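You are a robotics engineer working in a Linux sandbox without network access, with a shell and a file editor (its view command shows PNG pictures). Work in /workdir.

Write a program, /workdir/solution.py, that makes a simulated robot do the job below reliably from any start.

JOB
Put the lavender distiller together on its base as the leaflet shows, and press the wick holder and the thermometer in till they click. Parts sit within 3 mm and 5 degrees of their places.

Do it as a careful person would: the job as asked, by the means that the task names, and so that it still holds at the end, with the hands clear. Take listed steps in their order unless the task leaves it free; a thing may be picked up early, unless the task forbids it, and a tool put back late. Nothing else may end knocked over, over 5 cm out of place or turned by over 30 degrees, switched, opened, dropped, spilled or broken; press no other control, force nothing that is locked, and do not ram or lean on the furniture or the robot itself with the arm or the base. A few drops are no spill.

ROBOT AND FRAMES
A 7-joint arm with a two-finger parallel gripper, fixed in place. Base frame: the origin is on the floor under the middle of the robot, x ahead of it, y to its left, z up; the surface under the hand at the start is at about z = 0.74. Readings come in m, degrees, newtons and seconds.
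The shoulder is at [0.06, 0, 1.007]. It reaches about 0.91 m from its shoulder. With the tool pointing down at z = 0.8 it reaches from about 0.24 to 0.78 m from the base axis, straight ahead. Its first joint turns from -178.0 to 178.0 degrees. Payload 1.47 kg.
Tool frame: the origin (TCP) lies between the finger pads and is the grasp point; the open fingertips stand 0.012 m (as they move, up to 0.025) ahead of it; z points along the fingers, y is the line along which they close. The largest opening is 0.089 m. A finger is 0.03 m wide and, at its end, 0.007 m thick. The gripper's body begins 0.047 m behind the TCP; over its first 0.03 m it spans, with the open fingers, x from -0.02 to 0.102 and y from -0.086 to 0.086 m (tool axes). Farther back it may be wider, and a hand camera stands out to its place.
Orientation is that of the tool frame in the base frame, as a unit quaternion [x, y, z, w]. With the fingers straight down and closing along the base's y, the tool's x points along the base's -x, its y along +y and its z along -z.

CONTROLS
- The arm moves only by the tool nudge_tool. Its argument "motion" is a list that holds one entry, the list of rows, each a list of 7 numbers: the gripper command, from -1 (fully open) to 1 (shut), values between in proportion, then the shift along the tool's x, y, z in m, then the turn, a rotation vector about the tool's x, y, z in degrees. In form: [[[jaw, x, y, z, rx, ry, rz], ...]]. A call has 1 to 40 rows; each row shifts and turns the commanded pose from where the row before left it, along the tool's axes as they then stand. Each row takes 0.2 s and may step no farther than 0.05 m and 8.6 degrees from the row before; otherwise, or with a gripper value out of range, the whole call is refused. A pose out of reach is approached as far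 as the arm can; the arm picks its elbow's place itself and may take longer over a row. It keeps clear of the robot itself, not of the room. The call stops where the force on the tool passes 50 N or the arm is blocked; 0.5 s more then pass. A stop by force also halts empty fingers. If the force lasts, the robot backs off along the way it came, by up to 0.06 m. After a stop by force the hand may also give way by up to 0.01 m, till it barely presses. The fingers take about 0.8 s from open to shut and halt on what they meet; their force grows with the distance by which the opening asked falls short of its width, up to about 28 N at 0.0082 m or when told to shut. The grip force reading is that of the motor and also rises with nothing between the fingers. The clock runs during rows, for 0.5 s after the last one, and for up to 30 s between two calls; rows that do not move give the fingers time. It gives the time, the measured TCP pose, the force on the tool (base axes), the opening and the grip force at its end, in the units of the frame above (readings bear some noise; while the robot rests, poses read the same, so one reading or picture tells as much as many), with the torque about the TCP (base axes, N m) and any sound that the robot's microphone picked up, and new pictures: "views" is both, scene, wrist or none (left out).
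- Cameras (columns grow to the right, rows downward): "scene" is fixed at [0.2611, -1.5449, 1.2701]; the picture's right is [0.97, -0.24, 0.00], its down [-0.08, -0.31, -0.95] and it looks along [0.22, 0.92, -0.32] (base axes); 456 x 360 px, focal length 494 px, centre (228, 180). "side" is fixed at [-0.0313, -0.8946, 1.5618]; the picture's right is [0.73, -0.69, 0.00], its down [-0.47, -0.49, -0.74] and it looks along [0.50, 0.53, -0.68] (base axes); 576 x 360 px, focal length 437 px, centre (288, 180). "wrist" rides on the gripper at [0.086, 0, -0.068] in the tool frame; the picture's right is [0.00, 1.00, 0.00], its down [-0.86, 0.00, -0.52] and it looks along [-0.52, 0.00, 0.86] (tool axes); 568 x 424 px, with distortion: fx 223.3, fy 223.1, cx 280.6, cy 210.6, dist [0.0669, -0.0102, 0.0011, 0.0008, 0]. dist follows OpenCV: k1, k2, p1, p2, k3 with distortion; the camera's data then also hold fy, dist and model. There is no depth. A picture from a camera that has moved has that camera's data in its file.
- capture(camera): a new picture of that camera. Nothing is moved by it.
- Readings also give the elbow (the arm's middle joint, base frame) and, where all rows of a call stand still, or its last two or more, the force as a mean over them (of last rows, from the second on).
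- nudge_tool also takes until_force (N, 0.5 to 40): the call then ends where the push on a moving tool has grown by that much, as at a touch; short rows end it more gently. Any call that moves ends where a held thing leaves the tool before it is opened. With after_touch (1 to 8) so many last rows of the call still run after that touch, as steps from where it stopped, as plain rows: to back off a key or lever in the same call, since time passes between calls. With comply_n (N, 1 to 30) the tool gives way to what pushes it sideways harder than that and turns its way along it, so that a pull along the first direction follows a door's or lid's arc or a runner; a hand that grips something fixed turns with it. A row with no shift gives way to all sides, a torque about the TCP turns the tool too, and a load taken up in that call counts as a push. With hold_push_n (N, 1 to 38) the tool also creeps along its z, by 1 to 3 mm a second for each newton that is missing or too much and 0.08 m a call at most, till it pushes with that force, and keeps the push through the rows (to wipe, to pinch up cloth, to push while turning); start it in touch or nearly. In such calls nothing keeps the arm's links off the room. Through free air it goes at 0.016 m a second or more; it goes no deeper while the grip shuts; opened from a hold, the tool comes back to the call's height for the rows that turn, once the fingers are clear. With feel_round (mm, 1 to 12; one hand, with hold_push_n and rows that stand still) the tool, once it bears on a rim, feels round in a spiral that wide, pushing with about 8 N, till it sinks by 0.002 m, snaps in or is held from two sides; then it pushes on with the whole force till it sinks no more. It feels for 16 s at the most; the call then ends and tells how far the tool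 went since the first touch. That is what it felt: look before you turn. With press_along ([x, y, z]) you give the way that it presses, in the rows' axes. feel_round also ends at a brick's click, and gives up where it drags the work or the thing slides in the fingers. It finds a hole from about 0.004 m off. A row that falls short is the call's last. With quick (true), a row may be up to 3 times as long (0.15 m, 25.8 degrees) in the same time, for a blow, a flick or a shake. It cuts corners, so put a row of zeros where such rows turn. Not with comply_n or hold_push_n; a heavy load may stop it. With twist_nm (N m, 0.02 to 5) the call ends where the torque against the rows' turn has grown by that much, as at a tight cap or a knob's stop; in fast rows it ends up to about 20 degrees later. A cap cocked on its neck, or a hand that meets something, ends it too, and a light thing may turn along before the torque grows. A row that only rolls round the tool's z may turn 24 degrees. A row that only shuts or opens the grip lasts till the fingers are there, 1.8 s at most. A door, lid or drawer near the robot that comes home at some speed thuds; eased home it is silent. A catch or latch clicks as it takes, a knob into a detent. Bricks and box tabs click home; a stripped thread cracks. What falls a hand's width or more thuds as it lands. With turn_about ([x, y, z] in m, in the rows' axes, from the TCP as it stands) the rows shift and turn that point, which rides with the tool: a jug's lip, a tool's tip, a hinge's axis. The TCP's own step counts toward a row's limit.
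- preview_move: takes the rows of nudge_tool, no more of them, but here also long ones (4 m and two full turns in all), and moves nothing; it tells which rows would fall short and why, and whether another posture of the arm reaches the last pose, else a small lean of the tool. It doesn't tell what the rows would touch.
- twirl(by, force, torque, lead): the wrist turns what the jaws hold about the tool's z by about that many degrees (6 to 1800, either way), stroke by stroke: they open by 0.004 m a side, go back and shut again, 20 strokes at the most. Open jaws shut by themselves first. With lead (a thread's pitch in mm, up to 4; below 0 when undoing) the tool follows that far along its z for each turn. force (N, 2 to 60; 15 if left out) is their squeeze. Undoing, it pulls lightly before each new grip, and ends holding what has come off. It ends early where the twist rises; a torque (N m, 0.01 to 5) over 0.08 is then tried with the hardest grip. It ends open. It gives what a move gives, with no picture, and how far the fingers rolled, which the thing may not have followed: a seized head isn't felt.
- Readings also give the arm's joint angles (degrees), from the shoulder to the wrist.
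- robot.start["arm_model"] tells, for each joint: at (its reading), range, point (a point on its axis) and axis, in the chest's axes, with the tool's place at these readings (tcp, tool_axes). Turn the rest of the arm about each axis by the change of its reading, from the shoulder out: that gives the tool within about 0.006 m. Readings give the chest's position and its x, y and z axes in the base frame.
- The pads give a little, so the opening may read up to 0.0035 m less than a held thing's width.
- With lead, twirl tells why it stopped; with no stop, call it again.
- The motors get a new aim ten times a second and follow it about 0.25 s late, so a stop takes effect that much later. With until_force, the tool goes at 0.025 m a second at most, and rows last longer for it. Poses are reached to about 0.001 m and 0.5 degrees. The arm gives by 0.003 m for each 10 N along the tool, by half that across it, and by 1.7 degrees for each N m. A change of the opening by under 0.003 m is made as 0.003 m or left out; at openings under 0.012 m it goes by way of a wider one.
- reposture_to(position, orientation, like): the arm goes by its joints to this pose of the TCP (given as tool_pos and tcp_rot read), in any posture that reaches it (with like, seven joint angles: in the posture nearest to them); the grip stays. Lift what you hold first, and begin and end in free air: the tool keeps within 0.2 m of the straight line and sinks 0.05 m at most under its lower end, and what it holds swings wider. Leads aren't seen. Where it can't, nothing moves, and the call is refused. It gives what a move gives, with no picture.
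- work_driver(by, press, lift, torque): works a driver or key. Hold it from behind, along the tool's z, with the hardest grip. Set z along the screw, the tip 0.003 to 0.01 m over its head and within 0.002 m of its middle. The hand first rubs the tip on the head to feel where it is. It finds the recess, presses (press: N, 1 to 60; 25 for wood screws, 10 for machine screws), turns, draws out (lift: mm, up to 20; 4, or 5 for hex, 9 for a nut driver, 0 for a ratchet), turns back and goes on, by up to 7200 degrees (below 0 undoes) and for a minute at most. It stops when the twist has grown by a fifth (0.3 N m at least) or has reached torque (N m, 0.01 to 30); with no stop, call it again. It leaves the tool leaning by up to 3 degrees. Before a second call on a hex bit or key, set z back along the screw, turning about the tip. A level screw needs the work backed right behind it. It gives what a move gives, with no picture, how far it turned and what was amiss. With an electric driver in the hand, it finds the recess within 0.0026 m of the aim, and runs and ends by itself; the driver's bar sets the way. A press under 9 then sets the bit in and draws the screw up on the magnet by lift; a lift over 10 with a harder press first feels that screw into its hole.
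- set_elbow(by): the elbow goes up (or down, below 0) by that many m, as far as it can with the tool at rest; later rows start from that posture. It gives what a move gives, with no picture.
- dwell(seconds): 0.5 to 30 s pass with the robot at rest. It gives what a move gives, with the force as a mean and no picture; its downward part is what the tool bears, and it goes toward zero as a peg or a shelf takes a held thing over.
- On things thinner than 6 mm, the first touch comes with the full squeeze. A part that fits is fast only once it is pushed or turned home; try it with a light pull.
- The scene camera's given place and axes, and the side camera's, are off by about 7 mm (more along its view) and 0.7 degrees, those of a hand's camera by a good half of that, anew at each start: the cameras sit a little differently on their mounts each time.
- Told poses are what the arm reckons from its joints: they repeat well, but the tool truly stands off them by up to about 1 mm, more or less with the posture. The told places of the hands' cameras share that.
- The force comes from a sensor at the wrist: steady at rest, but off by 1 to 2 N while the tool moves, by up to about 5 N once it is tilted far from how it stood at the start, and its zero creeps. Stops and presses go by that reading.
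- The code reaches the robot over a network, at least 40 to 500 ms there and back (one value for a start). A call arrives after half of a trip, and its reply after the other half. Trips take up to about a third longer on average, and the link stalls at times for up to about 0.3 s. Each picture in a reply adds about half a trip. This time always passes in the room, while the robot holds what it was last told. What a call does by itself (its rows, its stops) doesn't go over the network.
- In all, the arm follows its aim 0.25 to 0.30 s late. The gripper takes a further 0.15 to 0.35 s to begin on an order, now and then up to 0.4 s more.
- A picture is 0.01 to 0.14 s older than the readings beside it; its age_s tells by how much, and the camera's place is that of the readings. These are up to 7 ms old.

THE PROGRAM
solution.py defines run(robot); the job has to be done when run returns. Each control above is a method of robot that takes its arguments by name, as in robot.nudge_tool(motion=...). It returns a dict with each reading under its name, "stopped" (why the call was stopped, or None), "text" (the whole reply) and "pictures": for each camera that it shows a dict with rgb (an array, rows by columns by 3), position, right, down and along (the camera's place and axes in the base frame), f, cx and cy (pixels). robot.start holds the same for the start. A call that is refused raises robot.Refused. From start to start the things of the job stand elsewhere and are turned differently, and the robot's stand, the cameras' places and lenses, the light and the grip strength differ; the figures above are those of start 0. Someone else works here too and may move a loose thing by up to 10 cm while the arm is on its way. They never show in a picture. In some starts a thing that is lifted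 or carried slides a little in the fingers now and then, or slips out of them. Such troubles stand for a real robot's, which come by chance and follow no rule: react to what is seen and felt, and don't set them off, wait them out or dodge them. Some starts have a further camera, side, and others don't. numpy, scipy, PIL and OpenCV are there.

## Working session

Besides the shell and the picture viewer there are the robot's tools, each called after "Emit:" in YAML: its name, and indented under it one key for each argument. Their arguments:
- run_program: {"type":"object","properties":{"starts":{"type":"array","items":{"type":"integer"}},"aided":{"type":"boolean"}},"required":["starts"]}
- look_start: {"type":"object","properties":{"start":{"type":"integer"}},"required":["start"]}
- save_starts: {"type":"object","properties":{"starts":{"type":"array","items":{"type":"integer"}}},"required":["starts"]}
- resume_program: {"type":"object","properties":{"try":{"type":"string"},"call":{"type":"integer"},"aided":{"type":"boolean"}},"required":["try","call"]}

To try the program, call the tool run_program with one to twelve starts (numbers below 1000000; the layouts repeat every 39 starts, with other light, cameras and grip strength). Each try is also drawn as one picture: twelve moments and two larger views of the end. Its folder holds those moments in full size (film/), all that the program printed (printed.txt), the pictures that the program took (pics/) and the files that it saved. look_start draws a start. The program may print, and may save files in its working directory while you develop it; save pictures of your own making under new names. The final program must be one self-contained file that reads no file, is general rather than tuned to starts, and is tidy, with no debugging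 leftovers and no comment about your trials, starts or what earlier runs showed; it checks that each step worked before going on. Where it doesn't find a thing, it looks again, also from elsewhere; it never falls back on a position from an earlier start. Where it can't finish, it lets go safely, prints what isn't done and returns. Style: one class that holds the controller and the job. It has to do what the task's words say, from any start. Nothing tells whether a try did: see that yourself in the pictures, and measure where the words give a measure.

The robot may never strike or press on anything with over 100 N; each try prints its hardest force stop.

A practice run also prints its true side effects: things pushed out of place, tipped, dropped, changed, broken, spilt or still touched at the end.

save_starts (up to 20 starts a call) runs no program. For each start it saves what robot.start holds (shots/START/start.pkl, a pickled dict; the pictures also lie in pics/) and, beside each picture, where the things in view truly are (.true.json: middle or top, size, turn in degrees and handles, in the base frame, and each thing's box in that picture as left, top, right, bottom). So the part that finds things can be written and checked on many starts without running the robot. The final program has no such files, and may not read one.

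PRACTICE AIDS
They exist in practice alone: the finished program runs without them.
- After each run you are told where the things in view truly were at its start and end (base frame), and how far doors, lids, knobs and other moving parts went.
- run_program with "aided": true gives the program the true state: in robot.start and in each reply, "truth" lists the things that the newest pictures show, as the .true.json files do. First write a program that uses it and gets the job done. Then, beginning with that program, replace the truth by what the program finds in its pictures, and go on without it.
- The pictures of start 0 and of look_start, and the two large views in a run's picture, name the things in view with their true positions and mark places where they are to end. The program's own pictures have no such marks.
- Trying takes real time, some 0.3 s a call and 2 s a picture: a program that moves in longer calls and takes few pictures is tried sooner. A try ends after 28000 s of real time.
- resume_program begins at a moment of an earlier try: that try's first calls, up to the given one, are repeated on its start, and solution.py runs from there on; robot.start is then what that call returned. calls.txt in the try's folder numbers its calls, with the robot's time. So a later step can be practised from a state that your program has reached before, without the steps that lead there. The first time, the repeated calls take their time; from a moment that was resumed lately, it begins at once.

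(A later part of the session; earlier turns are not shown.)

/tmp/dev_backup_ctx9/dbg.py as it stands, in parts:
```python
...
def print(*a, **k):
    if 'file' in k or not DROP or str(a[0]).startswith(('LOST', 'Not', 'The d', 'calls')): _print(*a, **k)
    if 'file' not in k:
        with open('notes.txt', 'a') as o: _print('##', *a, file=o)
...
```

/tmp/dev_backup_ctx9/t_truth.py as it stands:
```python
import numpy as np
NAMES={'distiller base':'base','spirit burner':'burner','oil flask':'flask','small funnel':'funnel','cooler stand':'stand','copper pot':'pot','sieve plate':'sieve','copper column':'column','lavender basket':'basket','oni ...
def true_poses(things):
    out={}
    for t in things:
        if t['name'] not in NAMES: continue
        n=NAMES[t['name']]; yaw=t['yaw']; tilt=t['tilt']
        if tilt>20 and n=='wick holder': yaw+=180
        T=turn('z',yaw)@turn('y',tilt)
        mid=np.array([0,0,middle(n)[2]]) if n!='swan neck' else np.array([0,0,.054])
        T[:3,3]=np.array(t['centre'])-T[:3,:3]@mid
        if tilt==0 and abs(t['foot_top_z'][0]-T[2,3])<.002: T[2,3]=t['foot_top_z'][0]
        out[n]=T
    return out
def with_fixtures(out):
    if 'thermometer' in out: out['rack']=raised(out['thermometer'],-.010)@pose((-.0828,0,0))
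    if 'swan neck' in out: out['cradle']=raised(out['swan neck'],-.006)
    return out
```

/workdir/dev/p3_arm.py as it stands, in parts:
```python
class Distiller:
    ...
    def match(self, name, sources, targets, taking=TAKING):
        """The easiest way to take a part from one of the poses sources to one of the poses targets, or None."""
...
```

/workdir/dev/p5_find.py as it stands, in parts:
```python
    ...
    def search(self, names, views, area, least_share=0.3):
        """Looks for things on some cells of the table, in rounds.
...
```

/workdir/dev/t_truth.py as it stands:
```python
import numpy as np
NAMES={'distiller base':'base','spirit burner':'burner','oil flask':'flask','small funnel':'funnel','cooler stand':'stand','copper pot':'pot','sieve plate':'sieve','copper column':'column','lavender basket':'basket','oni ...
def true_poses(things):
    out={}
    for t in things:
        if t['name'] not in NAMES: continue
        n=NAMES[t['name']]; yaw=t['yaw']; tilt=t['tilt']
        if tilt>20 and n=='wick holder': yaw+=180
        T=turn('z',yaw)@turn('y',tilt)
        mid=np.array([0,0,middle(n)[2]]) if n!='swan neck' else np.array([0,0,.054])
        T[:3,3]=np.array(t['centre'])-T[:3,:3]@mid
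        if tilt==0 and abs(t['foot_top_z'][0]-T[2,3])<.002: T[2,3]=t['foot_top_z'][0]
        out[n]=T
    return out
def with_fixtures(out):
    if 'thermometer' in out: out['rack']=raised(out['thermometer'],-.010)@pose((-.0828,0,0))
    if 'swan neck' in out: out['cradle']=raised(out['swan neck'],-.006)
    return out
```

```bash
cd /workdir/dev; python3 t_end.py '026_*'; cd ../runs; cut -c1-230 026_start118/notes.txt | grep -i "##\|worm" | head -70
```

```text
              burne flask wick  funne   pot stand sieve bucke colum  worm baske   lid helme swan  therm
026_start10     0.9   0.9   0.9   0.7   0.9   1.1   1.9   1.1   0.9   0.7   0.9   0.4   1.6   2.0   0.8 tilt 1 dz 0 swan yaw -1.0
026_start11     0.9   1.2   0.9   1.5   0.2   1.5   0.2   1.2   0.2   1.2   0.9   0.2   0.9   1.0   1.2 tilt 1 dz 0 swan yaw 1.0
026_start118    1.1   2.1   1.1   2.0   0.1   0.9   0.1   1.3   0.1   2.1   0.1   1.3   0.1   1.4   1.4 tilt 1 dz 0 swan yaw 1.0
026_start13     0.7   0.3   0.7   1.7   1.9   0.3   1.9   1.0   1.9   0.3   1.9   1.3   1.7   1.4   1.8 tilt 2 dz 0 swan yaw 1.0
026_start139    0.4   0.4   0.4   0.6   0.6   1.1   1.1   1.0   1.1   0.4   1.0   0.4   0.4   0.0   0.5 tilt 0 dz 0 swan yaw 0.0
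026_start141    0.4   0.6   0.4   0.6   1.4   0.6   1.4   0.6   1.7   0.6   2.4   0.6   1.7   1.4   1.1 tilt 0 dz 0 swan yaw 1.0
026_start5      1.1   1.2   1.1   1.2   1.2   1.2   1.2   1.2   0.2   1.2   0.2   1.2   1.1   1.4   1.5 tilt 0 dz 0 swan yaw 0.0
026_start74     0.0   1.4   0.0   1.0   0.0   0.0   1.0   0.0   1.0   1.0   1.0   0.0   0.0   1.4   0.0 tilt 0 dz 0 swan yaw 1.0
026_start9      1.3   0.9   1.3   1.4   0.4   0.4   1.3   0.9   1.3   1.9   1.3   1.0   2.0   2.2   1.5 tilt 1 dz 0 swan yaw 0.0
rms base        0.8   1.1   0.8   1.3   1.0   0.9   1.3   1.0   1.1   1.2   1.3   0.9   1.3   1.5   1.2
max base        1.3   2.1   1.3   2.0   1.9   1.5   1.9   1.3   1.9   2.1   2.4   1.3   2.0   2.2   1.8
rms parent      0.8   1.1   0.0   1.1   1.0   0.9   0.7   0.7   0.9   0.9   0.7   0.9   0.9   1.1   0.9
max parent      1.3   2.1   0.0   1.4   1.9   1.5   1.0   1.0   1.4   1.4   1.4   1.4   1.4   1.5   1.5
mean outward   -0.0  -0.1  -0.0  -0.1   0.4  -0.0   0.7  -0.1   0.3   0.2   0.6   0.2  -0.1   0.0   0.1
mean left      -0.1   0.1  -0.1  -0.3  -0.1   0.0  -0.3   0.1  -0.4  -0.0  -0.6   0.1  -0.5  -0.5  -0.2
35 refine worm moved [ 1.1 -0.6 -2.7] [-13.6 -14.8   0.2] q 0.66 e 2.6 vs truth [-1.  -1.3 -0.6]
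35 plan worm False cost 0.8 lean 4 [ 55.   7.   0. 119.  -5.  54.  13.]
40 refine worm moved [-0.3  0.1 -1.3] [ 9.2  8.4 -0.1] q 0.67 e 2.7 vs truth [-1.3 -1.3 -1.5]
42 refine worm moved [ 0.1 -0.1  0.1] [-0.4 -0.5 -0.1] q 0.69 e 2.8 vs truth [-1.1 -1.5 -1.3]
44 width worm 53.1 of 54.2
47 load worm moved [ 0.4 -0.1 -0.5] q 0.56 alt [ 0.6 -0.2 -1.8] [-0.  -0.2  0.2] q 0.63  vs truth [-2.1  0.5  1.5] tilt 89.6/90.0
50 load worm moved [-0.3 -0.3  0.4] q 0.62 alt [-0.2 -0.  -0.2] [0.1 0.1 0.2] q 0.61  vs truth [-1.2  0.3  1. ] tilt 89.7/90.0
52 sink worm [-0.3 -0.  -1.4] [-0.3, 0.0, 0.1] [0.03, -0.06, 0.01]
57 refine worm moved [ 0.4 -2.8 -1.4] [27.5  7.2  1.3] q 0.34 e 1.4 vs truth [-3.1  6.9 -1. ]
295 identify worm 0.95 tilt 90 off 89; 0.63 tilt 90 off 89; 0.35 tilt 0 off 89;
295 refine worm moved [-0.  -0.3 -0.6] [-5.1 -1.5  0.1] q 0.65 e 2.7 vs truth [-0.1 -0.5 -2.3]
295 plan worm True cost 0.9 lean 42 [79. 43.  0. 71. 40. 84. 51.]
299 refine worm moved [-1.4 -0.3  0.1] [15.7  3.9  0.1] q 0.66 e 3.0 vs truth [-1.5 -0.8 -2. ]
301 refine worm moved [-0.2  0.2  0.2] [ 0.3  0.3 -0.1] q 0.18 e 1.3 vs truth [-94.7 -20.7  -2. ]
## the worm is not where it was
311 found worm 25202 e 3.0 q 0.60 at [  2.8 611.8] tilt 90 vs truth [ 0.4 -2.4 -0.8] tilt 89
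320 identify worm 0.98 tilt 90 off 90; 0.66 tilt 90 off 88; 0.29 tilt 0 off 89;
320 refine worm moved [ 0.  -0.1 -0.4] [-1.5 -0.4  0.1] q 0.66 e 2.8 vs truth [ 0.2 -0.9 -1.8]
320 plan worm True cost 1.0 lean 43 [71. 47.  0. 64. 40. 87. 46.]
324 refine worm moved [-1.2 -0.1 -0.2] [22.3  4.2  0. ] q 0.71 e 3.1 vs truth [-1.  -1.  -1.6]
326 refine worm moved [ 0.5 -0.1  0.4] [ 0.6  0.1 -0. ] q 0.56 e 2.5 vs truth [-0.5 -1.1 -1.2]
328 width worm 20.8 of 20.6
330 load worm moved [-0.3  0.  -0.3] q 0.57 alt [ 3.9 -0.1  3.7] [0.1 3.8 0.1] q 0.50  vs truth [-0.5  0.4  1.4] tilt 89.7/90.0
335 load worm moved [-0.4  0.1 -0. ] q 0.43 alt [ 6.4 -0.3  4.9] [0.1 4.6 0.1] q 0.51  vs truth [-0.5  0.4  1. ] tilt 0.5/0.0
335 swung worm [14.  13.8  3.8] [ 7.7 -7.8 -0. ] q 0.43 -> 0.59
337 sink worm [ 0.1  1.  14.8] [0.6, 0.4, 0.3] [0.11, 0.04, 0.05]
339 load worm moved [-0.  -0.3 -0.3] q 0.49 alt [-6.5  0.4 -4.3] [-0.2 -4.8 -0.1] q 0.51  vs truth [10.6  0.7 11.2] tilt 0.3/20.0
339 swung worm [-27.4 -27.    9.3] [-15.8  16.1   0. ] q 0.49 -> 0.56
340 sink worm [-0.1  0.4 15.4] [0.7, 0.4, 0.1] [0.14, 0.02, 0.07]
342 sink worm [ 0.6  0.4 15.3] [0.4, 0.0, 0.4] [0.12, 0.06, 0.05]
344 sink worm [ 0.1  0.3 15.1] [0.5, 0.3, -0.1] [0.09, 0.05, 0.05]
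346 sink worm [-0.   0.1 14.6] [0.5, 0.2, 0.0] [0.13, 0.08, 0.07]
348 sink worm [-0.3  0.8 14.8] [0.3, 0.6, 0.2] [0.13, 0.0, 0.03]
350 sink worm [-0.3  0.4 15.1] [0.6, 1.1, 0.1] [0.21, 0.05, 0.07]
352 sink worm [-0.6  0.7 15.3] [0.6, 0.8, 0.0] [0.19, 0.01, 0.08]
354 load worm moved [-0.1 -0.2  0.1] q 0.46 alt [-4.1  0.3 -3.8] [-0.1 -3.  -0.1] q 0.52  vs truth [11.   0.4 11.5] tilt 0.5/20.0
354 swung worm [-27.3 -26.7   9.2] [-15.8  16.2   0. ] q 0.46 -> 0.56
355 sink worm [-0.5  0.1 14.9] [0.5, 0.2, 0.2] [0.11, 0.08, 0.06]
357 sink worm [ 0.7  0.1 14.9] [0.8, -0.3, 0.2] [0.11, 0.09, 0.08]
359 sink worm [ 0.2  0.5 14.6] [0.6, -0.1, 0.1] [0.06, 0.07, 0.06]
361 sink worm [-0.6 -0.1 13.9] [0.4, 0.6, -0.2] [0.18, 0.11, 0.05]
363 sink worm [-0.5  0.6 13.9] [0.4, 0.9, 0.3] [0.14, 0.01, 0.04]
365 sink worm [-0.2  1.  14.3] [0.6, 0.8, 0.3] [0.12, 0.06, 0.06]
367 sink worm [-0.3  0.8 14.8] [0.4, 0.9, 0.4] [0.13, 0.06, 0.05]
369 load worm moved [-0.4 -0.3 -0.3] q 0.50 alt [-0.4 -0.5 -1.2] [ 0.2 -0.6  0.2] q 0.50  vs truth [10.5  0.4 11.6] tilt 0.7/21.0
369 swung worm [-27.4 -27.3   9. ] [-16.1  16.2   0.1] q 0.50 -> 0.64
## the worm turned in the fingers
373 load worm moved [-0.6  0.1 -0.8] q 0.24 alt [4.  0.1 6.9] [0.  4.7 0. ] q 0.63 SLID vs truth [-0.8  0.4 -3.8] tilt 89.8/85.0
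375 sink worm [-0.3  0.3  0.3] [0.7, 0.1, 0.6] [0.01, 0.13, -0.02]
380 refine worm moved [-2.8  0.5 -0.6] [-3.8 -0.8  0. ] q 0.65 e 2.8 vs truth [-0.6 -0.6 -0.8]
380 plan worm True cost 0.8 lean 33 [74. 51.  0. 54. 30. 91. 59.]
383 refine worm moved [-0.5 -0.2  0.3] [-29.4  -5.7  -0.1] q 0.70 e 3.0 vs truth [-1.1 -0.9 -0.7]
385 refine worm moved [ 0.7  0.1 -0. ] [4.7 0.8 0.1] q 0.62 e 2.5 vs truth [-0.4 -0.6 -0.6]
387 width worm 20.8 of 20.6
389 load worm moved [-0.  -0.8  0.1] q 0.58 alt [-0.3 -0.7 -0.3] [ 0.3 -0.1  0.4] q 0.56  vs truth [0.3 0.7 0.2] tilt 89.6/90.0
394 load worm moved [-0.4 -0.2 -0.3] q 0.43 alt [-0.1 -0.2 -1.1] [ 0.1 -0.7  0.1] q 0.42  vs truth [-0.7  1.4  0. ] tilt 0.6/1.0
394 swung worm [15.1 14.6  3.6] [ 7.9 -8.5 -0. ] q 0.43 -> 0.62
## the base is not where it was
## the worm cannot be set down as it is held
398 load worm moved [-0.3 -0.  -0.7] q 0.57 alt [-0.  -0.1 -1.4] [-0.  -0.8  0. ] q 0.57  vs truth [6.7 0.5 6.9] tilt 11.8/22.0
401 sink worm [-0.3  0.1 -4.7] [0.4, -0.3, 0.3] [0.03, 0.07, 0.03]
405 refine worm moved [ 2.6 -2.2  0.1] [ 2.2 11.7 61.4] q 0.19 e -2.0 vs truth [-12.2 -46.1  30. ]
414 found worm 22481 e 3.1 q 0.68 at [248.3 578.9] tilt 89 vs truth [-0.9 -0.1 -1.2] tilt 89
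442 identify worm 0.98 tilt 89 off 90; 0.64 tilt 90 off 89; 0.20 tilt 0 off 89;
442 refine worm moved [ 0.  -0.  -0.1] [0.4 1.5 0. ] q 0.68 e 2.8 vs truth [-1.1 -0.4 -1.8]
442 plan worm False cost 0.8 lean 5 [74. 42.  0. 67. -5. 70.  3.]
445 refine worm moved [ 0.1 -0.5 -0.9] [1.2 2.4 0.3] q 0.66 e 2.8 vs truth [-1.2 -0.9 -2.3]
447 refine worm moved [-0.3  0.1  0.7] [-1.4 -4.2 -0.4] q 0.64 e 2.9 vs truth [-1.2 -0.8 -1.7]
449 width worm 52.0 of 54.2
451 load worm moved [-0.2  0.1 -0.1] q 0.57 alt [ 0.  -0.2 -1.4] [-0.1 -0.3  0.1] q 0.62  vs truth [-1.7 -0.1  1.3] tilt 89.5/90.0
```

```bash
cd /workdir/dev; cat t_load.py; cat t_ov3.py; cat t_full.py; cat t_re.py; cd ../runs; sed -n 1,25p 026_start129/notes.txt | cut -c1-200
```

```text
exec(open('t_log.py').read().split("if __name__")[0])
only=os.environ.get('N')
for run in sys.argv[1:]:
    D,log=opened(run); notes,eye,ground=pickle.load(open(f'../runs/{run}/notes.pkl','rb')); D.eye=eye; D.ground=ground; last=None
    for n,what,name,a,at in notes:
        if what=='plan': last=None
        if what!='load' or only and name not in only: continue
        D.load,D.held,D.grasp,D.at=name,a[0] if last is None else last,a[5],dict(at); v=view_at(D,log,n); q=[]
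        D.note=lambda w,_,*b: q.append('%s %.2f/%.2f'%(w,b[2],b[4] if w=='load' else b[3]))
        t=time.process_time(); s=D.check_load(v); last=D.held; T=v.tool@D.held; tr=v.truth.get(name)
        if len(q)>1 or only: print(run[4:],n,name,*q,'slide %.1f'%(s*1e3),*(['err',(apply(T,middle(name))-apply(tr,middle(name)))*1e3@v.tool[:3,:3],'tilt %.1f/%.1f'%(angle(T[:3,2],UP),angle(tr[:3,2],UP))] if tr is not None else []),'%.1fs'%(time.process_time()-t))
exec(open('t_log.py').read().split("if __name__")[0])
# usage: name RUN n1,n2 ; overlays the believed pose from notes.pkl
name,run,ns=sys.argv[1:4]; ims=[]
D,log=opened(run); notes,eye,ground=pickle.load(open(f'../runs/{run}/notes.pkl','rb')); D.eye=eye
for n in map(int,ns.split(',')):
    v=view_at(D,log,n); m=[x for x in notes if x[0]<=n and x[2]==name][-1]
    T=v.tool@m[3][1] if m[1]=='load' else m[4][name]; D.at={}
    p,_=D.visible_outline(name,T,v); px=project(D.lens,apply(inv(v.told@D.eye)@T,p))
    c=project(D.lens,apply(inv(v.told@D.eye)@T,middle(name))).astype(int); R=int(os.environ.get('R',80)); x0,y0=np.clip(c-R,0,D.lens.size-2*R)
    im=cv2.resize(v.picture['rgb'][y0:y0+2*R,x0:x0+2*R,::-1],(300,300),interpolation=cv2.INTER_CUBIC); im2=im.copy()
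    for u in (px-[x0,y0]+.5)*150/R: cv2.circle(im2,tuple(u.astype(int)),1,(0,0,255),-1)
    cv2.putText(im,f'{run[4:]}:{n}',(4,14),0,.5,(0,0,255)); ims.append(np.vstack([im,im2]))
cv2.imwrite('/tmp/o.png',np.hstack(ims))
exec(open('t_log.py').read().split("if __name__")[0])
ims=[]
for a in sys.argv[1:]:
    run,ns=a.split(':'); log=logs(run)[1]
    for n in map(int,ns.split(',')):
        im=log[n-1][2]['pictures']['wrist']['rgb'][...,::-1].copy(); cv2.putText(im,f'{run[4:]}:{n}',(4,14),0,.5,(0,0,255)); ims.append(im)
ims+=[ims[0]*0]*(-len(ims)%2 if len(ims)>1 else 0)
cv2.imwrite('/tmp/o.png',np.vstack([np.hstack(ims[i:i+2]) for i in range(0,len(ims),2)]))
exec(open('t_log.py').read().split("if __name__")[0])
# RUN name n_slip : replay the local search after a slip
run,name,n0=sys.argv[1],sys.argv[2],int(sys.argv[3])
D,log=opened(run); notes,eye,ground=pickle.load(open(f'../runs/{run}/notes.pkl','rb')); D.eye=eye; D.ground=ground
D.at=dict([n for n in notes if n[0]<=n0][-1][4]); D.at.pop(name,None); D.examined=set(STEPS)
for o in STEPS:
    if o in D.at and D.in_place(o): D.done[o]=None
ns=[n for n in range(n0+1,len(log)) if log[n-1][0]=='capture'][:3]; views=[view_at(D,log,n) for n in ns]
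tr={}
for l in log[:ns[-1]+2]: tr.update(true_poses(l[2].get('truth') or []))
tr=tr[name]
def note(what,nm,*a):
    if what in('guess','found') and nm==name: print(what,'tilt %d'%angle(a[0][:3,2],UP),(apply(a[0],middle(nm))-apply(tr,middle(nm)))*1e3,'total %d e %.1f q %.2f'%a[1:4])
D.note=note; around=np.zeros_like(D.ground); around[cells(np.array(log[n0-1][2]['tool_pos']),5)]=True
t=time.time(); D.search_all(views,D.ground&(clearance(around)<25),.28); print('true tilt %d'%angle(tr[:3,2],UP),'%.0fs'%(time.time()-t))
if name in D.at:
    print(D.identify(name,views),D.settle(name,D.at[name],views,1.5)[1]); ims=[]; T=D.at[name]
    for v in views:
        p,_=D.visible_outline(name,T,v); px=project(D.lens,apply(inv(v.told@D.eye)@T,p))
        c=project(D.lens,apply(inv(v.told@D.eye)@T,middle(name))).astype(int); R=70; x0,y0=np.clip(c-R,0,D.lens.size-2*R)
        im=cv2.resize(v.picture['rgb'][y0:y0+2*R,x0:x0+2*R,::-1],(300,300),interpolation=cv2.INTER_CUBIC)
        for u in (px-[x0,y0]+.5)*150/R: cv2.circle(im,tuple(u.astype(int)),1,(0,0,255),-1)
        ims.append(im)
    cv2.imwrite(f'/tmp/re_{run}.png',np.hstack(ims))
    for k in range(5):
        t=time.process_time()
        try: part,m=D.next_move(name)
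        except Trouble as e: print(e,time.process_time()-t); break
        print('way out',D.way_out(part,apply(m.source@m.hold,hand_points(m.grasp.width,m.grasp.width))))
        D.load=part; D.held=inv(m.hold); D.grasp=m.grasp; D.state['joint angles']=m.posture; D.at.pop(part); D.done.pop(part,None); D.update_maps()
        g,p,q=D.berth(m.targets); D.load=None; D.at[part]=g
        print(part,m.final,'lean %d'%angle(m.perch[:3,2],-UP),'w %.3f'%m.grasp.width,'to',g[:3,3]*1e3,'tilt %d'%angle(g[:3,2],UP),'%.0fs'%(time.process_time()-t))
        if m.final and part==name: break
33 refine base moved [ 0.7 -1.5  0.7] [-0.2  0.2 -0.1] q 0.69 e 0.3 vs truth [0.1 2.8 0.2]
33 refine leaflet moved [-4.3 -2.9  0.9] [0.1 0.4 0.5] q 0.63 e 2.7
33 refine rack moved [-1.2 -3.6  0. ] [-0.4  0.   0.2] q 0.69 e 1.8
33 refine cradle moved [-2.5 -0.6 -0.3] [-0.  -0.1  0. ] q 0.67 e 0.5
33 refine pot moved [ 1.6 -1.9 -0.4] [-0.1  0.1 -0. ] q 0.66 e 3.0 vs truth [-2.3  3.1 -0.7]
33 refine bucket moved [ 0.5 -1.9 -0.3] [ 0.1  0.1 -0. ] q 0.58 e 2.4 vs truth [-0.5  4.  -0.8]
33 refine lid moved [ 0.2 -2.9  0. ] [-0.1 -0.1  0. ] q 0.78 e 0.0 vs truth [0.4 4.4 0.1]
33 refine column moved [ 2.3 -1.3 -0.9] [ 0.1  0.  -0. ] q 0.57 e 2.4 vs truth [-0.5  3.7 -1.3]
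33 refine worm moved [ 0.7 -2.  -0.5] [ -0.1  -0.1 -47.3] q 0.64 e 0.9 vs truth [-0.7  3.6 -0.9]
33 refine basket moved [ 2.6 -0.7  0. ] [0.  0.1 0. ] q 0.73 e 2.5 vs truth [-1.9  3.1  0.1]
33 refine stand moved [ 1.6 -1.4  0.3] [ 0.1 -0.1 -0.1] q 0.62 e 1.8 vs truth [ 0.4  6.4 -1.7]
33 refine swan neck moved [-0.1 -2.1 -0.2] [-0.  0.  0.] q 0.67 e 1.3 vs truth [-0.   3.7 -0.8]
33 refine burner moved [ 2.2 -1.7 -1. ] [ 0.   0.1 -0. ] q 0.67 e 3.1 vs truth [-1.4  2.9 -1.1]
33 refine helmet moved [ 2.9 -1.  -0.5] [-0.1  0.1 -0. ] q 0.64 e 2.2 vs truth [-3.1  4.1 -0.6]
33 refine sieve moved [ 2.5 -1.7 -0. ] [0. 0. 0.] q 0.63 e 1.7 vs truth [-1.6  2.7  0. ]
33 refine flask moved [ 0.  -3.2  0.1] [-0. -0.  0.] q 0.52 e 1.6 vs truth [1.  5.4 0.1]
33 refine funnel moved [ 1.3 -1.  -0.1] [ 0. -0. -0.] q 0.58 e 1.5 vs truth [-0.3  1.6 -0.2]
33 refine thermometer moved [ 1.3 -1.5  0. ] [ 0. -0.  0.] q 0.78 e 2.6 vs truth [ 0.2  3.5 -0.1]
33 refine wick holder moved [ 2.  -0.9 -0.5] [-0.5  1.3 -0.7] q 0.54 e 0.8 vs truth [-1.1  2.8 -0.4]
33 plan burner True cost 1.8 lean 0 [ 57.   5.   0. 119.   0.  55.  -3.]
39 refine burner moved [-0.2 -0.3 -0. ] [ 0.  -0.1 -0. ] q 0.76 e 3.2 vs truth [-1.5  2.6 -1.1]
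41 refine burner moved [-0.6 -0.   0.3] [ 0.1 -0.  -0. ] q 0.63 e 3.0 vs truth [-2.1  2.5 -0.8]
43 width burner 16.8 of 18.0
45 load burner moved [-0.1  0.   0.1] q 0.30 alt [-0.4  0.   2. ] [ 0.  -0.1 -0. ] q 0.31  vs truth [ 0.6 -0.5  0.9] tilt 0.1/0.0
45 swung burner [ -7.5 -12.4   3.9] [-28.7  16.8  -0. ] q 0.30 -> 0.47
```

```bash
cd /workdir/runs; python3 - <<'EOF'
import glob,re,collections,numpy as np
Q=collections.defaultdict(list); F=collections.defaultdict(list)
for f in sorted(glob.glob('02[0-46]_*/notes.txt')):
    L=open(f).read().split('\n')
    for i,l in enumerate(L):
        m=re.match(r'\d+ placed (.*?) free \[(.*?)\] tilt ([\d.]+) q ([\d.]+)',l)
        if m:
            q=re.search(r'q ([\d.]+) e',L[i+1])
            if q: Q[m[1]].append(float(q[1])); F[m[1]].append([*map(float,m[2].split()),float(m[3]),float(m[4])])
for n in Q:
    f=np.array(F[n]); q=np.array(Q[n])
    print('%-12s'%n,len(q),'q low',np.sort(q)[:6],'med',np.median(q),'| free dz',np.percentile(f[:,2],[0,10,50,90,100]).round(1),'tilt',np.percentile(f[:,3],[50,90,100]).round(1),'gain',np.percentile(f[:,4]-q,[50,90,100]).round(2))
EOF
grep -h "sink swan\|load swan\|swung swan" 02[346]_*/notes.txt | cut -c1-170 | head -120
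```

```text
burner       43 q low [0.63 0.65 0.71 0.72 0.72 0.73] med 0.77 | free dz [-1.1 -0.3  0.4  1.4  2. ] tilt [0.4 0.9 1.5] gain [0.01 0.03 0.03]
flask        42 q low [0.51 0.54 0.56 0.58 0.59 0.62] med 0.66 | free dz [-0.2  1.3  2.2  3.1  5.5] tilt [1.4 2.  2.2] gain [0.04 0.09 0.24]
wick holder  39 q low [0.52 0.55 0.57 0.59 0.59 0.6 ] med 0.69 | free dz [-1.  -0.5  0.4  1.3  2. ] tilt [1.2 2.2 4.4] gain [0.03 0.08 0.15]
funnel       39 q low [0.42 0.43 0.44 0.45 0.53 0.54] med 0.69 | free dz [-0.9  0.1  0.6  1.1  1.7] tilt [0.7 1.7 2.5] gain [0.03 0.12 0.22]
pot          39 q low [0.43 0.51 0.53 0.58 0.61 0.63] med 0.69 | free dz [-0.1  0.3  0.7  1.2  1.9] tilt [0.4 0.6 1.1] gain [0.01 0.04 0.31]
stand        38 q low [0.14 0.55 0.64 0.64 0.65 0.68] med 0.73 | free dz [-0.3 -0.   0.3  1.   2.3] tilt [0.2 0.8 1.6] gain [0.01 0.04 0.2 ]
sieve        37 q low [0.38 0.41 0.44 0.49 0.5  0.51] med 0.58 | free dz [-1.5 -0.5  0.8  2.2  3.4] tilt [1.  2.3 3.7] gain [0.02 0.06 0.12]
bucket       37 q low [0.5  0.54 0.55 0.56 0.58 0.58] med 0.68 | free dz [0.  0.6 1.  1.5 2.2] tilt [0.2 0.6 1.4] gain [0.01 0.04 0.11]
column       37 q low [0.45 0.46 0.47 0.48 0.52 0.52] med 0.6 | free dz [-0.8 -0.5  0.   0.7  1.1] tilt [0.1 0.3 0.4] gain [0.   0.06 0.17]
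worm         37 q low [0.37 0.44 0.45 0.47 0.49 0.49] med 0.56 | free dz [-0.1  0.5  1.8  3.1  4. ] tilt [0.7 1.1 1.7] gain [0.03 0.06 0.1 ]
basket       37 q low [0.36 0.39 0.46 0.51 0.52 0.53] med 0.6 | free dz [-1.  -0.4  0.6  3.2  7.9] tilt [0.9 2.4 3.4] gain [0.01 0.05 0.16]
lid          37 q low [0.47 0.53 0.53 0.57 0.61 0.65] med 0.69 | free dz [-0.9 -0.7 -0.1  0.4  1. ] tilt [0.3 0.7 1.2] gain [0.   0.01 0.16]
helmet       35 q low [0.4  0.45 0.46 0.5  0.5  0.52] med 0.61 | free dz [-1.5 -0.6  0.4  1.3  1.5] tilt [0.8 1.4 1.8] gain [0.01 0.04 0.09]
swan neck    34 q low [0.29 0.52 0.55 0.55 0.64 0.64] med 0.755 | free dz [-1.2 -0.4  1.2  1.7  2.3] tilt [0.9 1.7 3. ] gain [0.02 0.09 0.19]
thermometer  33 q low [0.49 0.5  0.51 0.53 0.54 0.54] med 0.65 | free dz [-1.7 -0.8  0.5  2.7  3.6] tilt [1.7 3.5 5.4] gain [0.02 0.05 0.09]
347 load swan neck moved [-0.5  0.6  0. ] q 0.55 alt [0.3 2.2 1.7] [-1.6  0.7 -0. ] q 0.70 SLID vs truth [ 0.6 -0.6  0.2] tilt 0.3/1.0
350 load swan neck moved [-0.4  0.1  0.2] q 0.27 alt [-0.6 -0.5 -1.7] [ 0.4 -0.6  0.9] q 0.65 SLID vs truth [-0.4 -0.2  2.3] tilt 0.6/1.0
352 sink swan neck [0.5 0.3 0.1] [0.8, -0.1, 0.6] [0.05, 0.16, 0.01]
349 load swan neck moved [-0.2 -0.4 -0.3] q 0.76 alt [-0.1 -0.9 -0.9] [ 1.  -0.2  0.5] q 0.85 SLID vs truth [0.  0.8 0.7] tilt 0.3/1.0
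352 load swan neck moved [-1.  -0.  -0.1] q 0.85 alt [-1.4 -0.2  0.3] [ 0.1 -0.1  0.3] q 0.87  vs truth [-0.2  0.9 -1. ] tilt 0.6/0.0
354 sink swan neck [ 0.5 -0.1  1.6] [-0.1, -0.3, 0.6] [0.05, 0.06, 0.0]
475 load swan neck moved [-0.4  0.3  0.1] q 0.60 alt [ 1.3  1.6 -4.6] [-3.5  1.5  0.2] q 0.69 SLID vs truth [-0.6  0.4  1.6] tilt 85.1/90.0
479 load swan neck moved [-0.   0.3 -0.1] q 0.67 alt [ 0.2  1.  -1.3] [-1.1  0.1 -0.5] q 0.71 SLID vs truth [-0.5  0.4 -0.8] tilt 0.6/2.0
481 sink swan neck [ 0.2 -0.  -0.9] [0.2, 0.0, 1.5] [0.14, -0.03, -0.08]
504 load swan neck moved [-0.6  0.3  0.2] q 0.63 alt [-0.7  2.1  3.3] [-1.8  0.5 -1. ] q 0.69 SLID vs truth [-1.1 -0.1  0.5] tilt 0.3/1.0
507 load swan neck moved [-0.9 -0.3  0.1] q 0.37 alt [ 5.  -1.7 -2.3] [1.3 3.2 0.5] q 0.56 SLID vs truth [-4.3  0.3  4.3] tilt 0.4/6.0
510 load swan neck moved [ 0.7  0.2 -0.1] q 0.46 alt [-4.8 -1.1  2.6] [ 0.7 -6.   0.3] q 0.63 SLID vs truth [-0.2  0.1  0.8] tilt 0.5/8.0
511 sink swan neck [ 0.3 -0.1 -1.2] [0.2, -0.7, 0.8] [-0.14, 0.09, 0.0]
412 load swan neck moved [-0.1 -0.3 -0. ] q 0.81 alt [-1.1 -1.2 -0.4] [ 1.  -0.7  0.3] q 0.84 SLID vs truth [-0.6  0.1  0.5] tilt 0.1/0.0
415 load swan neck moved [0.2 0.4 0.1] q 0.42 alt [ 4.4  1.8 -0.5] [-0.9  2.9 -0. ] q 0.76 SLID vs truth [ 0.5 -0.7  0.9] tilt 0.2/1.0
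417 sink swan neck [0.5 0.8 4.8] [1.0, 0.5, -0.3] [0.09, -0.1, -0.01]
419 load swan neck moved [-0.8  0.1  0.1] q 0.82 alt [-3.4 -1.  -1.2] [ 0.6 -2.2  0.3] q 0.80  vs truth [ 1.3  1.4 -0.4] tilt 0.5/2.0
420 sink swan neck [0.  0.3 2.8] [0.1, 0.5, 0.2] [0.13, -0.17, -0.05]
386 load swan neck moved [-1.1 -0.2  0.2] q 0.72 alt [-1.9  0.  -0. ] [ 0.2 -1.   0.1] q 0.85 SLID vs truth [ 0.2 -0.  -0.2] tilt 0.3/0.0
389 load swan neck moved [ 0.2  0.5 -0.3] q 0.73 alt [ 2.  -1.7 -1.3] [1.3 0.5 0.4] q 0.74  vs truth [-0.   0.6 -1.4] tilt 0.3/0.0
391 sink swan neck [ 0.4  0.2 -0.1] [-0.5, -0.3, 1.3] [0.08, 0.01, 0.01]
359 load swan neck moved [-0.7 -0.7  0.1] q 0.55 alt [-1.8 -0.3  0.4] [ 0.7 -0.9  0.3] q 0.82 SLID vs truth [-0.4 -0.2  1.2] tilt 0.5/1.0
361 load swan neck moved [ 0.3 -0.6 -0.1] q 0.69 alt [ 1.9 -0.3 -1.2] [0.4 0.5 0.1] q 0.72 SLID vs truth [-0.3  0.7  0.4] tilt 0.9/0.0
363 sink swan neck [ 0.1 -0.5  1. ] [-1.0, -0.3, 0.6] [0.01, -0.15, 0.03]
385 load swan neck moved [ 0.1 -1.   0. ] q 0.55 alt [-1.4 -0.6 -0.1] [ 0.9 -0.9  0.6] q 0.85 SLID vs truth [-1.3  0.3  0.2] tilt 0.7/1.0
389 load swan neck moved [ 0.4 -0.2  0.1] q 0.51 alt [ 1.4 -3.1  0.1] [1.6 0.5 0.6] q 0.77 SLID vs truth [-0.   0.  -0.6] tilt 0.3/0.0
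391 sink swan neck [-0.2 -0.4 -0.3] [-0.3, -0.5, -0.1] [0.1, 0.05, 0.03]
392 load swan neck moved [ 0.6  0.  -0. ] q 0.72 alt [ 0.7 -0.2 -0.4] [-0.1  0.  -0.5] q 0.78 SLID vs truth [-0.6  1.2  0.6] tilt 0.1/0.0
395 load swan neck moved [0.3 0.2 0.4] q 0.59 alt [0.5 0.5 0.4] [-0.1 -0.2  0.4] q 0.78 SLID vs truth [ 0.5  0.4 -0.1] tilt 0.3/0.0
397 sink swan neck [-0.6  0.2  0.7] [0.2, 0.4, 1.4] [-0.19, 0.06, 0.0]
387 load swan neck moved [-0.1 -0.3 -0. ] q 0.79 alt [-3.1 -0.9 -1.6] [ 0.4 -2.2  0.2] q 0.82  vs truth [-0.6  0.1  0.4] tilt 0.6/0.0
390 load swan neck moved [-0.1  0.2  0.1] q 0.22 alt [3.3 2.4 4. ] [-1.4  3.6  0.2] q 0.51 SLID vs truth [-1.9  0.3  0.3] tilt 0.3/2.0
390 swung swan neck [ 0.4  0.2 -0.4] [ 0.1 -0.3  0.1] q 0.51 -> 0.48
392 sink swan neck [1.1 0.6 1.8] [0.2, -0.3, 1.7] [-0.1, -0.1, -0.05]
423 load swan neck moved [-0.1 -0.1 -0.3] q 0.89 alt [-0.  -0.2 -0.6] [-0.1 -0.3  0.3] q 0.91  vs truth [-0.4 -1.1 -0.9] tilt 0.4/1.0
427 load swan neck moved [0.3 0.  0.3] q 0.36 alt [ 0.9 -5.1 -0.2] [ 3.6 -0.5  0.2] q 0.75 SLID vs truth [ 0.1  0.5 -0.2] tilt 0.1/1.0
429 sink swan neck [-0.4 -0.3 13.9] [0.3, 0.7, 0.2] [-0.17, 0.06, 0.02]
431 load swan neck moved [ 0.6 -0.5 -0.7] q 0.52 alt [-2.7  3.  -0.2] [-2.1 -2.1  0.5] q 0.67 SLID vs truth [ 1.4 -1.8 -1.4] tilt 0.2/5.0
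432 sink swan neck [-0.1 -0.2 16.9] [0.0, 0.5, 0.0] [-0.17, 0.05, 0.01]
434 sink swan neck [-0.  -0.3 16.7] [0.3, 0.8, 0.3] [-0.17, 0.11, 0.0]
436 sink swan neck [-0.   0.4 16.6] [-0.3, 0.5, 0.1] [-0.15, 0.08, 0.01]
438 sink swan neck [-0.5 -0.6 16.1] [-0.2, 0.8, -1.0] [-0.14, 0.01, 0.01]
440 sink swan neck [-0.1 -0.3 16.6] [0.0, 1.0, -0.1] [-0.19, 0.01, 0.0]
442 sink swan neck [ 0.6 -0.8 16.6] [0.1, 0.9, 0.1] [-0.16, 0.03, 0.01]
444 sink swan neck [ 0.1 -0.6 16.5] [-0.1, 0.7, 0.2] [-0.2, 0.06, 0.0]
446 load swan neck moved [-0.1  0.1  0. ] q 0.64 alt [2.6 1.9 2.7] [-1.3  2.9 -0. ] q 0.73 SLID vs truth [ 0.3 -0.3 -0.2] tilt 0.4/4.0
447 sink swan neck [-0.7 -0.4 -1.3] [-1.4, 0.5, -0.2] [-0.03, 0.03, 0.03]
383 load swan neck moved [ 0.1 -0.1 -0.2] q 0.77 alt [-1.8  0.  -0.5] [ 0.4 -1.1  0.4] q 0.84 SLID vs truth [-0.3 -0.5  0.8] tilt 1.0/1.0
385 load swan neck moved [ 0.1 -0.2  0.2] q 0.53 alt [ 4.2 -0.7 -2.1] [0.7 2.3 0.5] q 0.74 SLID vs truth [-1.3 -0.4  0.6] tilt 0.5/2.0
387 sink swan neck [-0.  -0.1  2.1] [-0.8, -0.6, 0.3] [-0.08, -0.04, 0.0]
381 load swan neck moved [-0.3 -0.1  0.3] q 0.78 alt [-2.4  0.2  0.3] [-0.5 -1.5  0. ] q 0.81 SLID vs truth [-1.1 -0.3 -0.5] tilt 0.1/1.0
385 load swan neck moved [ 0.5 -0.  -0.3] q 0.66 alt [ 3.3 -0.3 -0. ] [0.5 2.4 0.3] q 0.81 SLID vs truth [-1.1 -0.3  0.8] tilt 0.3/1.0
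387 sink swan neck [ 0.8 -0.2  0.8] [-0.9, 0.0, 1.3] [0.05, -0.1, -0.04]
426 load swan neck moved [ 0.2 -0.2  0.2] q 0.66 alt [-1.8  0.7  1.1] [-0.5 -1.  -0. ] q 0.80 SLID vs truth [-1.  -0.1 -0.3] tilt 0.5/0.0
429 load swan neck moved [-0.1 -0.3  0.2] q 0.46 alt [ 3.1 -2.  -1.2] [1.  0.9 0.2] q 0.77 SLID vs truth [-2.4  0.2  1.4] tilt 0.1/1.0
431 sink swan neck [0.4 0.1 0.3] [0.7, 0.2, -0.2] [0.0, 0.08, 0.01]
392 load swan neck moved [-0.4 -0.2 -0.1] q 0.80 alt [-2.2 -0.9 -0.6] [ 0.8 -1.1  0.6] q 0.83 SLID vs truth [0.8 1.  0.1] tilt 0.2/1.0
394 load swan neck moved [ 0.5  0.2 -0.1] q 0.66 alt [ 3.3  1.2 -2. ] [-0.6  2.  -0.5] q 0.76 SLID vs truth [ 0.1 -0.1  0.2] tilt 0.5/1.0
396 sink swan neck [0.3 0.6 3.3] [-0.7, 0.3, 0.5] [-0.17, -0.04, -0.01]
488 load swan neck moved [-0.3  0.3  0.3] q 0.82 alt [-1.5  1.8 -0.1] [-1.5 -1.1 -0.7] q 0.89 SLID vs truth [-0.  -0.5  0.1] tilt 0.4/1.0
490 load swan neck moved [-0.5  0.2  0.1] q 0.73 alt [ 1.9  0.5 -0.9] [-0.1  0.5  0. ] q 0.88 SLID vs truth [-1.5  0.2 -0.2] tilt 0.3/1.0
492 sink swan neck [0.1 0.  1.8] [-0.3, 0.3, 1.1] [-0.04, 0.03, -0.03]
385 load swan neck moved [-0.5 -0.  -0.4] q 0.90 alt [-1.8 -0.6 -0.6] [ 0.3 -1.  -0.1] q 0.95 SLID vs truth [0.8 0.3 0.7] tilt 0.2/0.0
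388 load swan neck moved [-0.1  0.1  0.2] q 0.81 alt [-1.1 -0.2 -0. ] [ 0.4 -1.  -0.1] q 0.82  vs truth [-0.7 -0.   1.1] tilt 0.3/1.0
390 sink swan neck [0.6 0.4 0.6] [-1.7, 0.4, 0.9] [0.1, -0.1, 0.0]
383 load swan neck moved [-0.4 -0.1  0.1] q 0.71 alt [-0.6 -0.2  0.3] [-0.2 -0.1 -0.1] q 0.73  vs truth [-0.4  1.3  1. ] tilt 0.5/0.0
385 load swan neck moved [ 0.1  0.1 -0. ] q 0.68 alt [ 0.5  0.4 -0.4] [-0.3 -0.2 -0. ] q 0.70  vs truth [-1.1 -0.2  0.8] tilt 0.2/0.0
387 sink swan neck [-0.7  0.5 -0.2] [-0.1, -0.5, 0.2] [0.1, 0.02, 0.03]
573 load swan neck moved [-0.1  0.1  0.2] q 0.22 alt [-4.7 -1.3 -0.2] [ 1.3 -2.6  1. ] q 0.73 SLID vs truth [-0.8  1.2 -0.1] tilt 0.4/1.0
576 load swan neck moved [ 0.3 -0.1 -0.1] q 0.16 alt [-3.8 -2.5 -3.2] [ 1.5 -3.3 -0.6] q 0.49 SLID vs truth [-2.2  1.8 -0.5] tilt 0.3/3.0
576 swung swan neck [11.4  7.1 -9.6] [ 6.  -8.1  0.3] q 0.49 -> 0.33
578 sink swan neck [-0.1  0.1  8.5] [0.4, -0.7, 0.3] [0.08, 0.06, 0.03]
580 load swan neck moved [ 0.5  0.1 -0. ] q 0.58 alt [8.6 2.5 3.3] [-1.9  6.2  0.1] q 0.71 SLID vs truth [-2.9 -0.1 -2.6] tilt 0.1/5.0
581 sink swan neck [0.7 0.2 1. ] [1.0, 0.0, 1.2] [0.14, 0.01, 0.0]
455 load swan neck moved [-0.  0.  0.] q 0.23 alt [ 2.2 -3.2  0.6] [1.7 2.6 1.1] q 0.45 SLID vs truth [-2.  -1.7 -0.1] tilt 0.3/2.0
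455 swung swan neck [-48.8  38.4  19.7] [31.2 37.6  2.2] q 0.45 -> 0.47
457 load swan neck moved [-0.2 -0.   0. ] q 0.32 alt [-3.1 -0.   0.9] [-0.5 -1.1 -0.5] q 0.54 SLID vs truth [-2.5 -3.8  0.3] tilt 0.3/4.0
459 sink swan neck [-0.4  1.2  6.6] [1.5, 0.4, 1.2] [0.14, 0.09, -0.03]
473 load swan neck moved [-0.3  0.2 -0.1] q 0.37 alt [-1.2  2.3 -1. ] [-1.8 -0.2 -0.1] q 0.38  vs truth [-5.1 -3.6  7.2] tilt 0.3/5.0
473 swung swan neck [-41.7  37.1  17.8] [28.1 31.7  1.2] q 0.37 -> 0.51
479 load swan neck moved [-0.  0.  0.] q 0.51 alt [5.1 0.2 5.4] [-0.   5.5 -0.2] q 0.61 SLID vs truth [-22.7  -4.8  -1.5] tilt 0.1/41.0
513 load swan neck moved [-0.1 -0.2 -0.4] q 0.49 alt [ 0.2 -0.1 -3.2] [-1.9  0.5  0. ] q 0.76 SLID vs truth [ 0.2 -0.8 -1.2] tilt 88.0/90.0
518 load swan neck moved [1.1 0.2 1. ] q 0.69 alt [1.7 0.7 0.5] [-1.4 -0.1 -0.5] q 0.76 SLID vs truth [-1.2 -0.2  2.8] tilt 0.6/1.0
520 sink swan neck [-0.4 -0.8  4. ] [0.2, -0.8, 2.4] [-0.02, 0.09, 0.02]
522 load swan neck moved [ 0.7  0.1 -0.1] q 0.18 alt [ 3.1 -0.3 -1.1] [ 0.2  2.3 -0.7] q 0.46 SLID vs truth [-1.5  2.3  3.1] tilt 0.8/4.0
522 swung swan neck [ 0.2 -0.5  0.2] [-0.  -0.2 -0.4] q 0.46 -> 0.43
523 sink swan neck [-0.2 -0.2  3.8] [0.5, -1.2, 1.4] [-0.02, 0.04, 0.02]
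525 sink swan neck [-0.8 -0.3  4.2] [0.4, -1.0, 0.8] [0.0, 0.06, 0.02]
527 sink swan neck [-0.3 -0.5  3.4] [0.4, -1.3, 1.3] [-0.04, 0.03, 0.04]
409 load swan neck moved [-0.1 -0.2  0.2] q 0.82 alt [-1.9 -1.   0.1] [ 0.8 -1.1  0.3] q 0.87 SLID vs truth [1.1 0.5 0.3] tilt 0.3/0.0
413 load swan neck moved [-0.1  0.   0.1] q 0.68 alt [ 3.   1.1 -0.4] [-0.7  2.  -0. ] q 0.73 SLID vs truth [-0.1  0.2  0.7] tilt 0.4/1.0
415 sink swan neck [ 0.   0.  15.3] [-0.2, -0.4, 0.0] [0.09, -0.06, 0.01]
417 load swan neck moved [0.4 0.5 0.1] q 0.53 alt [ 2.3 -1.9 -1.4] [1.6 1.3 0.4] q 0.73 SLID vs truth [ 1.1  0.4 -0.3] tilt 0.7/1.0
418 sink swan neck [ 0.2  0.4 18.9] [0.4, -1.1, 1.3] [0.24, 0.02, 0.01]
420 sink swan neck [ 0.2 -0.8 18.7] [-0.2, -0.9, 0.7] [0.15, -0.02, 0.03]
422 sink swan neck [ 0.7 -0.1 18.6] [-0.2, -0.8, 0.5] [0.14, -0.02, 0.03]
424 sink swan neck [ 1.  -0.3 18.8] [0.1, -1.0, 0.9] [0.23, -0.07, 0.01]
426 sink swan neck [ 0.4 -0.2 18.5] [-0.2, -0.5, 0.8] [0.12, -0.01, 0.03]
428 sink swan neck [ 1.1  0.1 18.5] [-0.1, -0.8, 1.0] [0.12, -0.03, 0.01]
430 sink swan neck [ 1.1 -0.5 18.9] [0.1, -0.5, 0.8] [0.12, 0.03, 0.03]
432 load swan neck moved [ 1.  -0.3 -0.2] q 0.65 alt [ 1.6 -0.7 -0. ] [0.5 1.  0.2] q 0.75 SLID vs truth [ 2.3 -0.4 -1.2] tilt 0.5/3.0
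433 sink swan neck [ 0.5  0.1 19.5] [-0.1, -0.4, 1.1] [0.21, -0.05, 0.03]
435 sink swan neck [ 0.8  0.  19.4] [0.0, -0.6, 1.5] [0.18, -0.02, 0.02]
437 sink swan neck [ 0.8  0.2 19.4] [0.0, -0.5, 1.3] [0.18, -0.05, 0.02]
439 sink swan neck [ 1.1  0.1 19.6] [-0.2, -0.7, 1.2] [0.22, -0.06, 0.03]
441 sink swan neck [ 0.5  0.3 19.7] [-0.1, -0.6, 1.6] [0.23, -0.07, 0.02]
443 sink swan neck [ 0.5  0.  19.5] [-0.2, -0.6, 1.4] [0.2, -0.1, 0.02]
445 sink swan neck [ 0.4  0.4 19.4] [0.0, -0.8, 0.8] [0.2, 0.0, 0.03]
447 load swan neck moved [0.3 0.2 0.1] q 0.50 alt [-7.2  1.2  0.4] [-0.9 -3.7 -0.3] q 0.80 SLID vs truth [ 3.2  0.1 -1.1] tilt 0.5/4.0
448 sink swan neck [0.7 0.9 1.6] [-0.1, -0.2, 0.9] [0.0, 0.03, 0.02]
393 load swan neck moved [-0.4  0.3 -0.1] q 0.79 alt [ 0.2 -0.6 -0.9] [0.1 0.  0.1] q 0.81  vs truth [ 0.2 -0.1  0.1] tilt 0.3/0.0
396 load swan neck moved [ 0.4  0.1 -0.3] q 0.70 alt [ 0.2  0.2 -1.5] [ 0.3 -0.4  0.1] q 0.86 SLID vs truth [ 0.5 -0.5 -0.2] tilt 0.2/0.0
398 sink swan neck [ 0.3 -0.2  2.2] [1.3, -0.3, 0.8] [0.05, 0.21, 0.04]
375 load swan neck moved [ 0.3 -0.4 -0.3] q 0.85 alt [ 0.3 -0.6 -0.6] [0.3 0.1 0. ] q 0.88 SLID vs truth [ 0.3 -0.6 -0. ] tilt 0.2/0.0
378 load swan neck moved [ 0.6 -0.  -0.3] q 0.63 alt [ 0.9 -0.8 -0.8] [0.4 0.2 0.1] q 0.83 SLID vs truth [ 1.8 -0.1 -1. ] tilt 0.4/0.0
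380 sink swan neck [0.3 0.4 1. ] [-1.2, 1.1, 0.4] [-0.14, -0.19, 0.02]
359 load swan neck moved [-0.6 -0.4  0.2] q 0.59 alt [-1.2 -1.4  0.8] [ 1.4 -0.3  0.7] q 0.82 SLID vs truth [-1.2  0.5 -0.3] tilt 0.3/1.0
362 load swan neck moved [ 0.7  0.6 -0. ] q 0.65 alt [ 1.9 -0.3 -0.2] [0.1 0.6 0.1] q 0.79 SLID vs truth [-1.7  0.6  0.4] tilt 0.6/0.0
364 sink swan neck [-0.3 -0.  -0.1] [0.3, -0.1, 1.0] [-0.04, -0.12, 0.04]
423 load swan neck moved [-0.6 -0.1  0.2] q 0.78 alt [-0.8 -0.1  0.4] [ 0.1 -0.3  0.1] q 0.79  vs truth [-0.1  0.3  0.4] tilt 0.6/0.0
```

```bash
cd /workdir/dev; export OMP_NUM_THREADS=1; cat t_log.py; R=110 python3 t_ov3.py "swan neck" 026_start129 455,473,518,522; cp /tmp/o.png /tmp/o1.png;  R=70 python3 t_ov3.py "burner" 026_start129 45,83,85; cp /tmp/o.png /tmp/o2.png; R=70 python3 t_ov3.py "flask" 026_start129 101,103,184,186; cp /tmp/o.png /tmp/o3.png; python3 -c "
import cv2,numpy as np
a=[cv2.imread('/tmp/o%d.png'%i) for i in (1,2,3)]
a[1]=np.hstack([a[1],a[1][:,:300]*0])
cv2.imwrite('/tmp/o.png',np.vstack([a[0],a[1][300:],a[2][300:]]))"
```

```text
exec(open('t_sets.py').read())
np.set_printoptions(precision=1,suppress=True,linewidth=200)
def logs(run):
    st,log=pickle.load(open(f'../runs/{run}/log.pkl','rb')); return st,[l for l in log if not isinstance(l[2],str)]
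def view_at(D,log,n):
    for l in log[:n]:
        D.state.update({k:v for k,v in l[2].items() if k!='pictures'})
    D.robot.pic=log[n-1][2]['pictures']['wrist']; v=D.look(); v.truth=true_poses(log[n-1][2].get('truth') or []); return v
def opened(run):
    st,log=logs(run); r=Fake(); r.start=st; D=Distiller(r); D.note=lambda *a:None
    import re
    m=re.search(r'eye \[(.*?)\] \[(.*?)\]',open(f'../runs/{run}/printed.txt').read())
    D.eye=pose(np.array(m[1].split(),float)*MM,Rotation.from_rotvec(np.array(m[2].split(),float),degrees=True).as_matrix())
    for n in [n for n in range(1,40) if log[n-1][0]=='capture'][:10]: view_at(D,log,n)
    return D,log
if __name__=='__main__' and 't_log' in sys.argv[0]:
    ims=[]; cache={}
    for a in sys.argv[1:]:
        run,ns=a.split(':'); log=logs(run)[1]
        for n in map(int,ns.split(',')):
            im=log[n-1][2]['pictures']['wrist']['rgb'][110:370,150:410,::-1]; im=cv2.resize(im,(400,400),interpolation=cv2.INTER_CUBIC); cv2.putText(im,f'{run[4:]}:{n}',(4,14),0,.5,(0,0,255)); ims.append(im)
    ims+=[ims[0]*0]*(-len(ims)%4)
    cv2.imwrite('/tmp/o.png',np.vstack([np.hstack(ims[i:i+4]) for i in range(0,len(ims),4)]))
```

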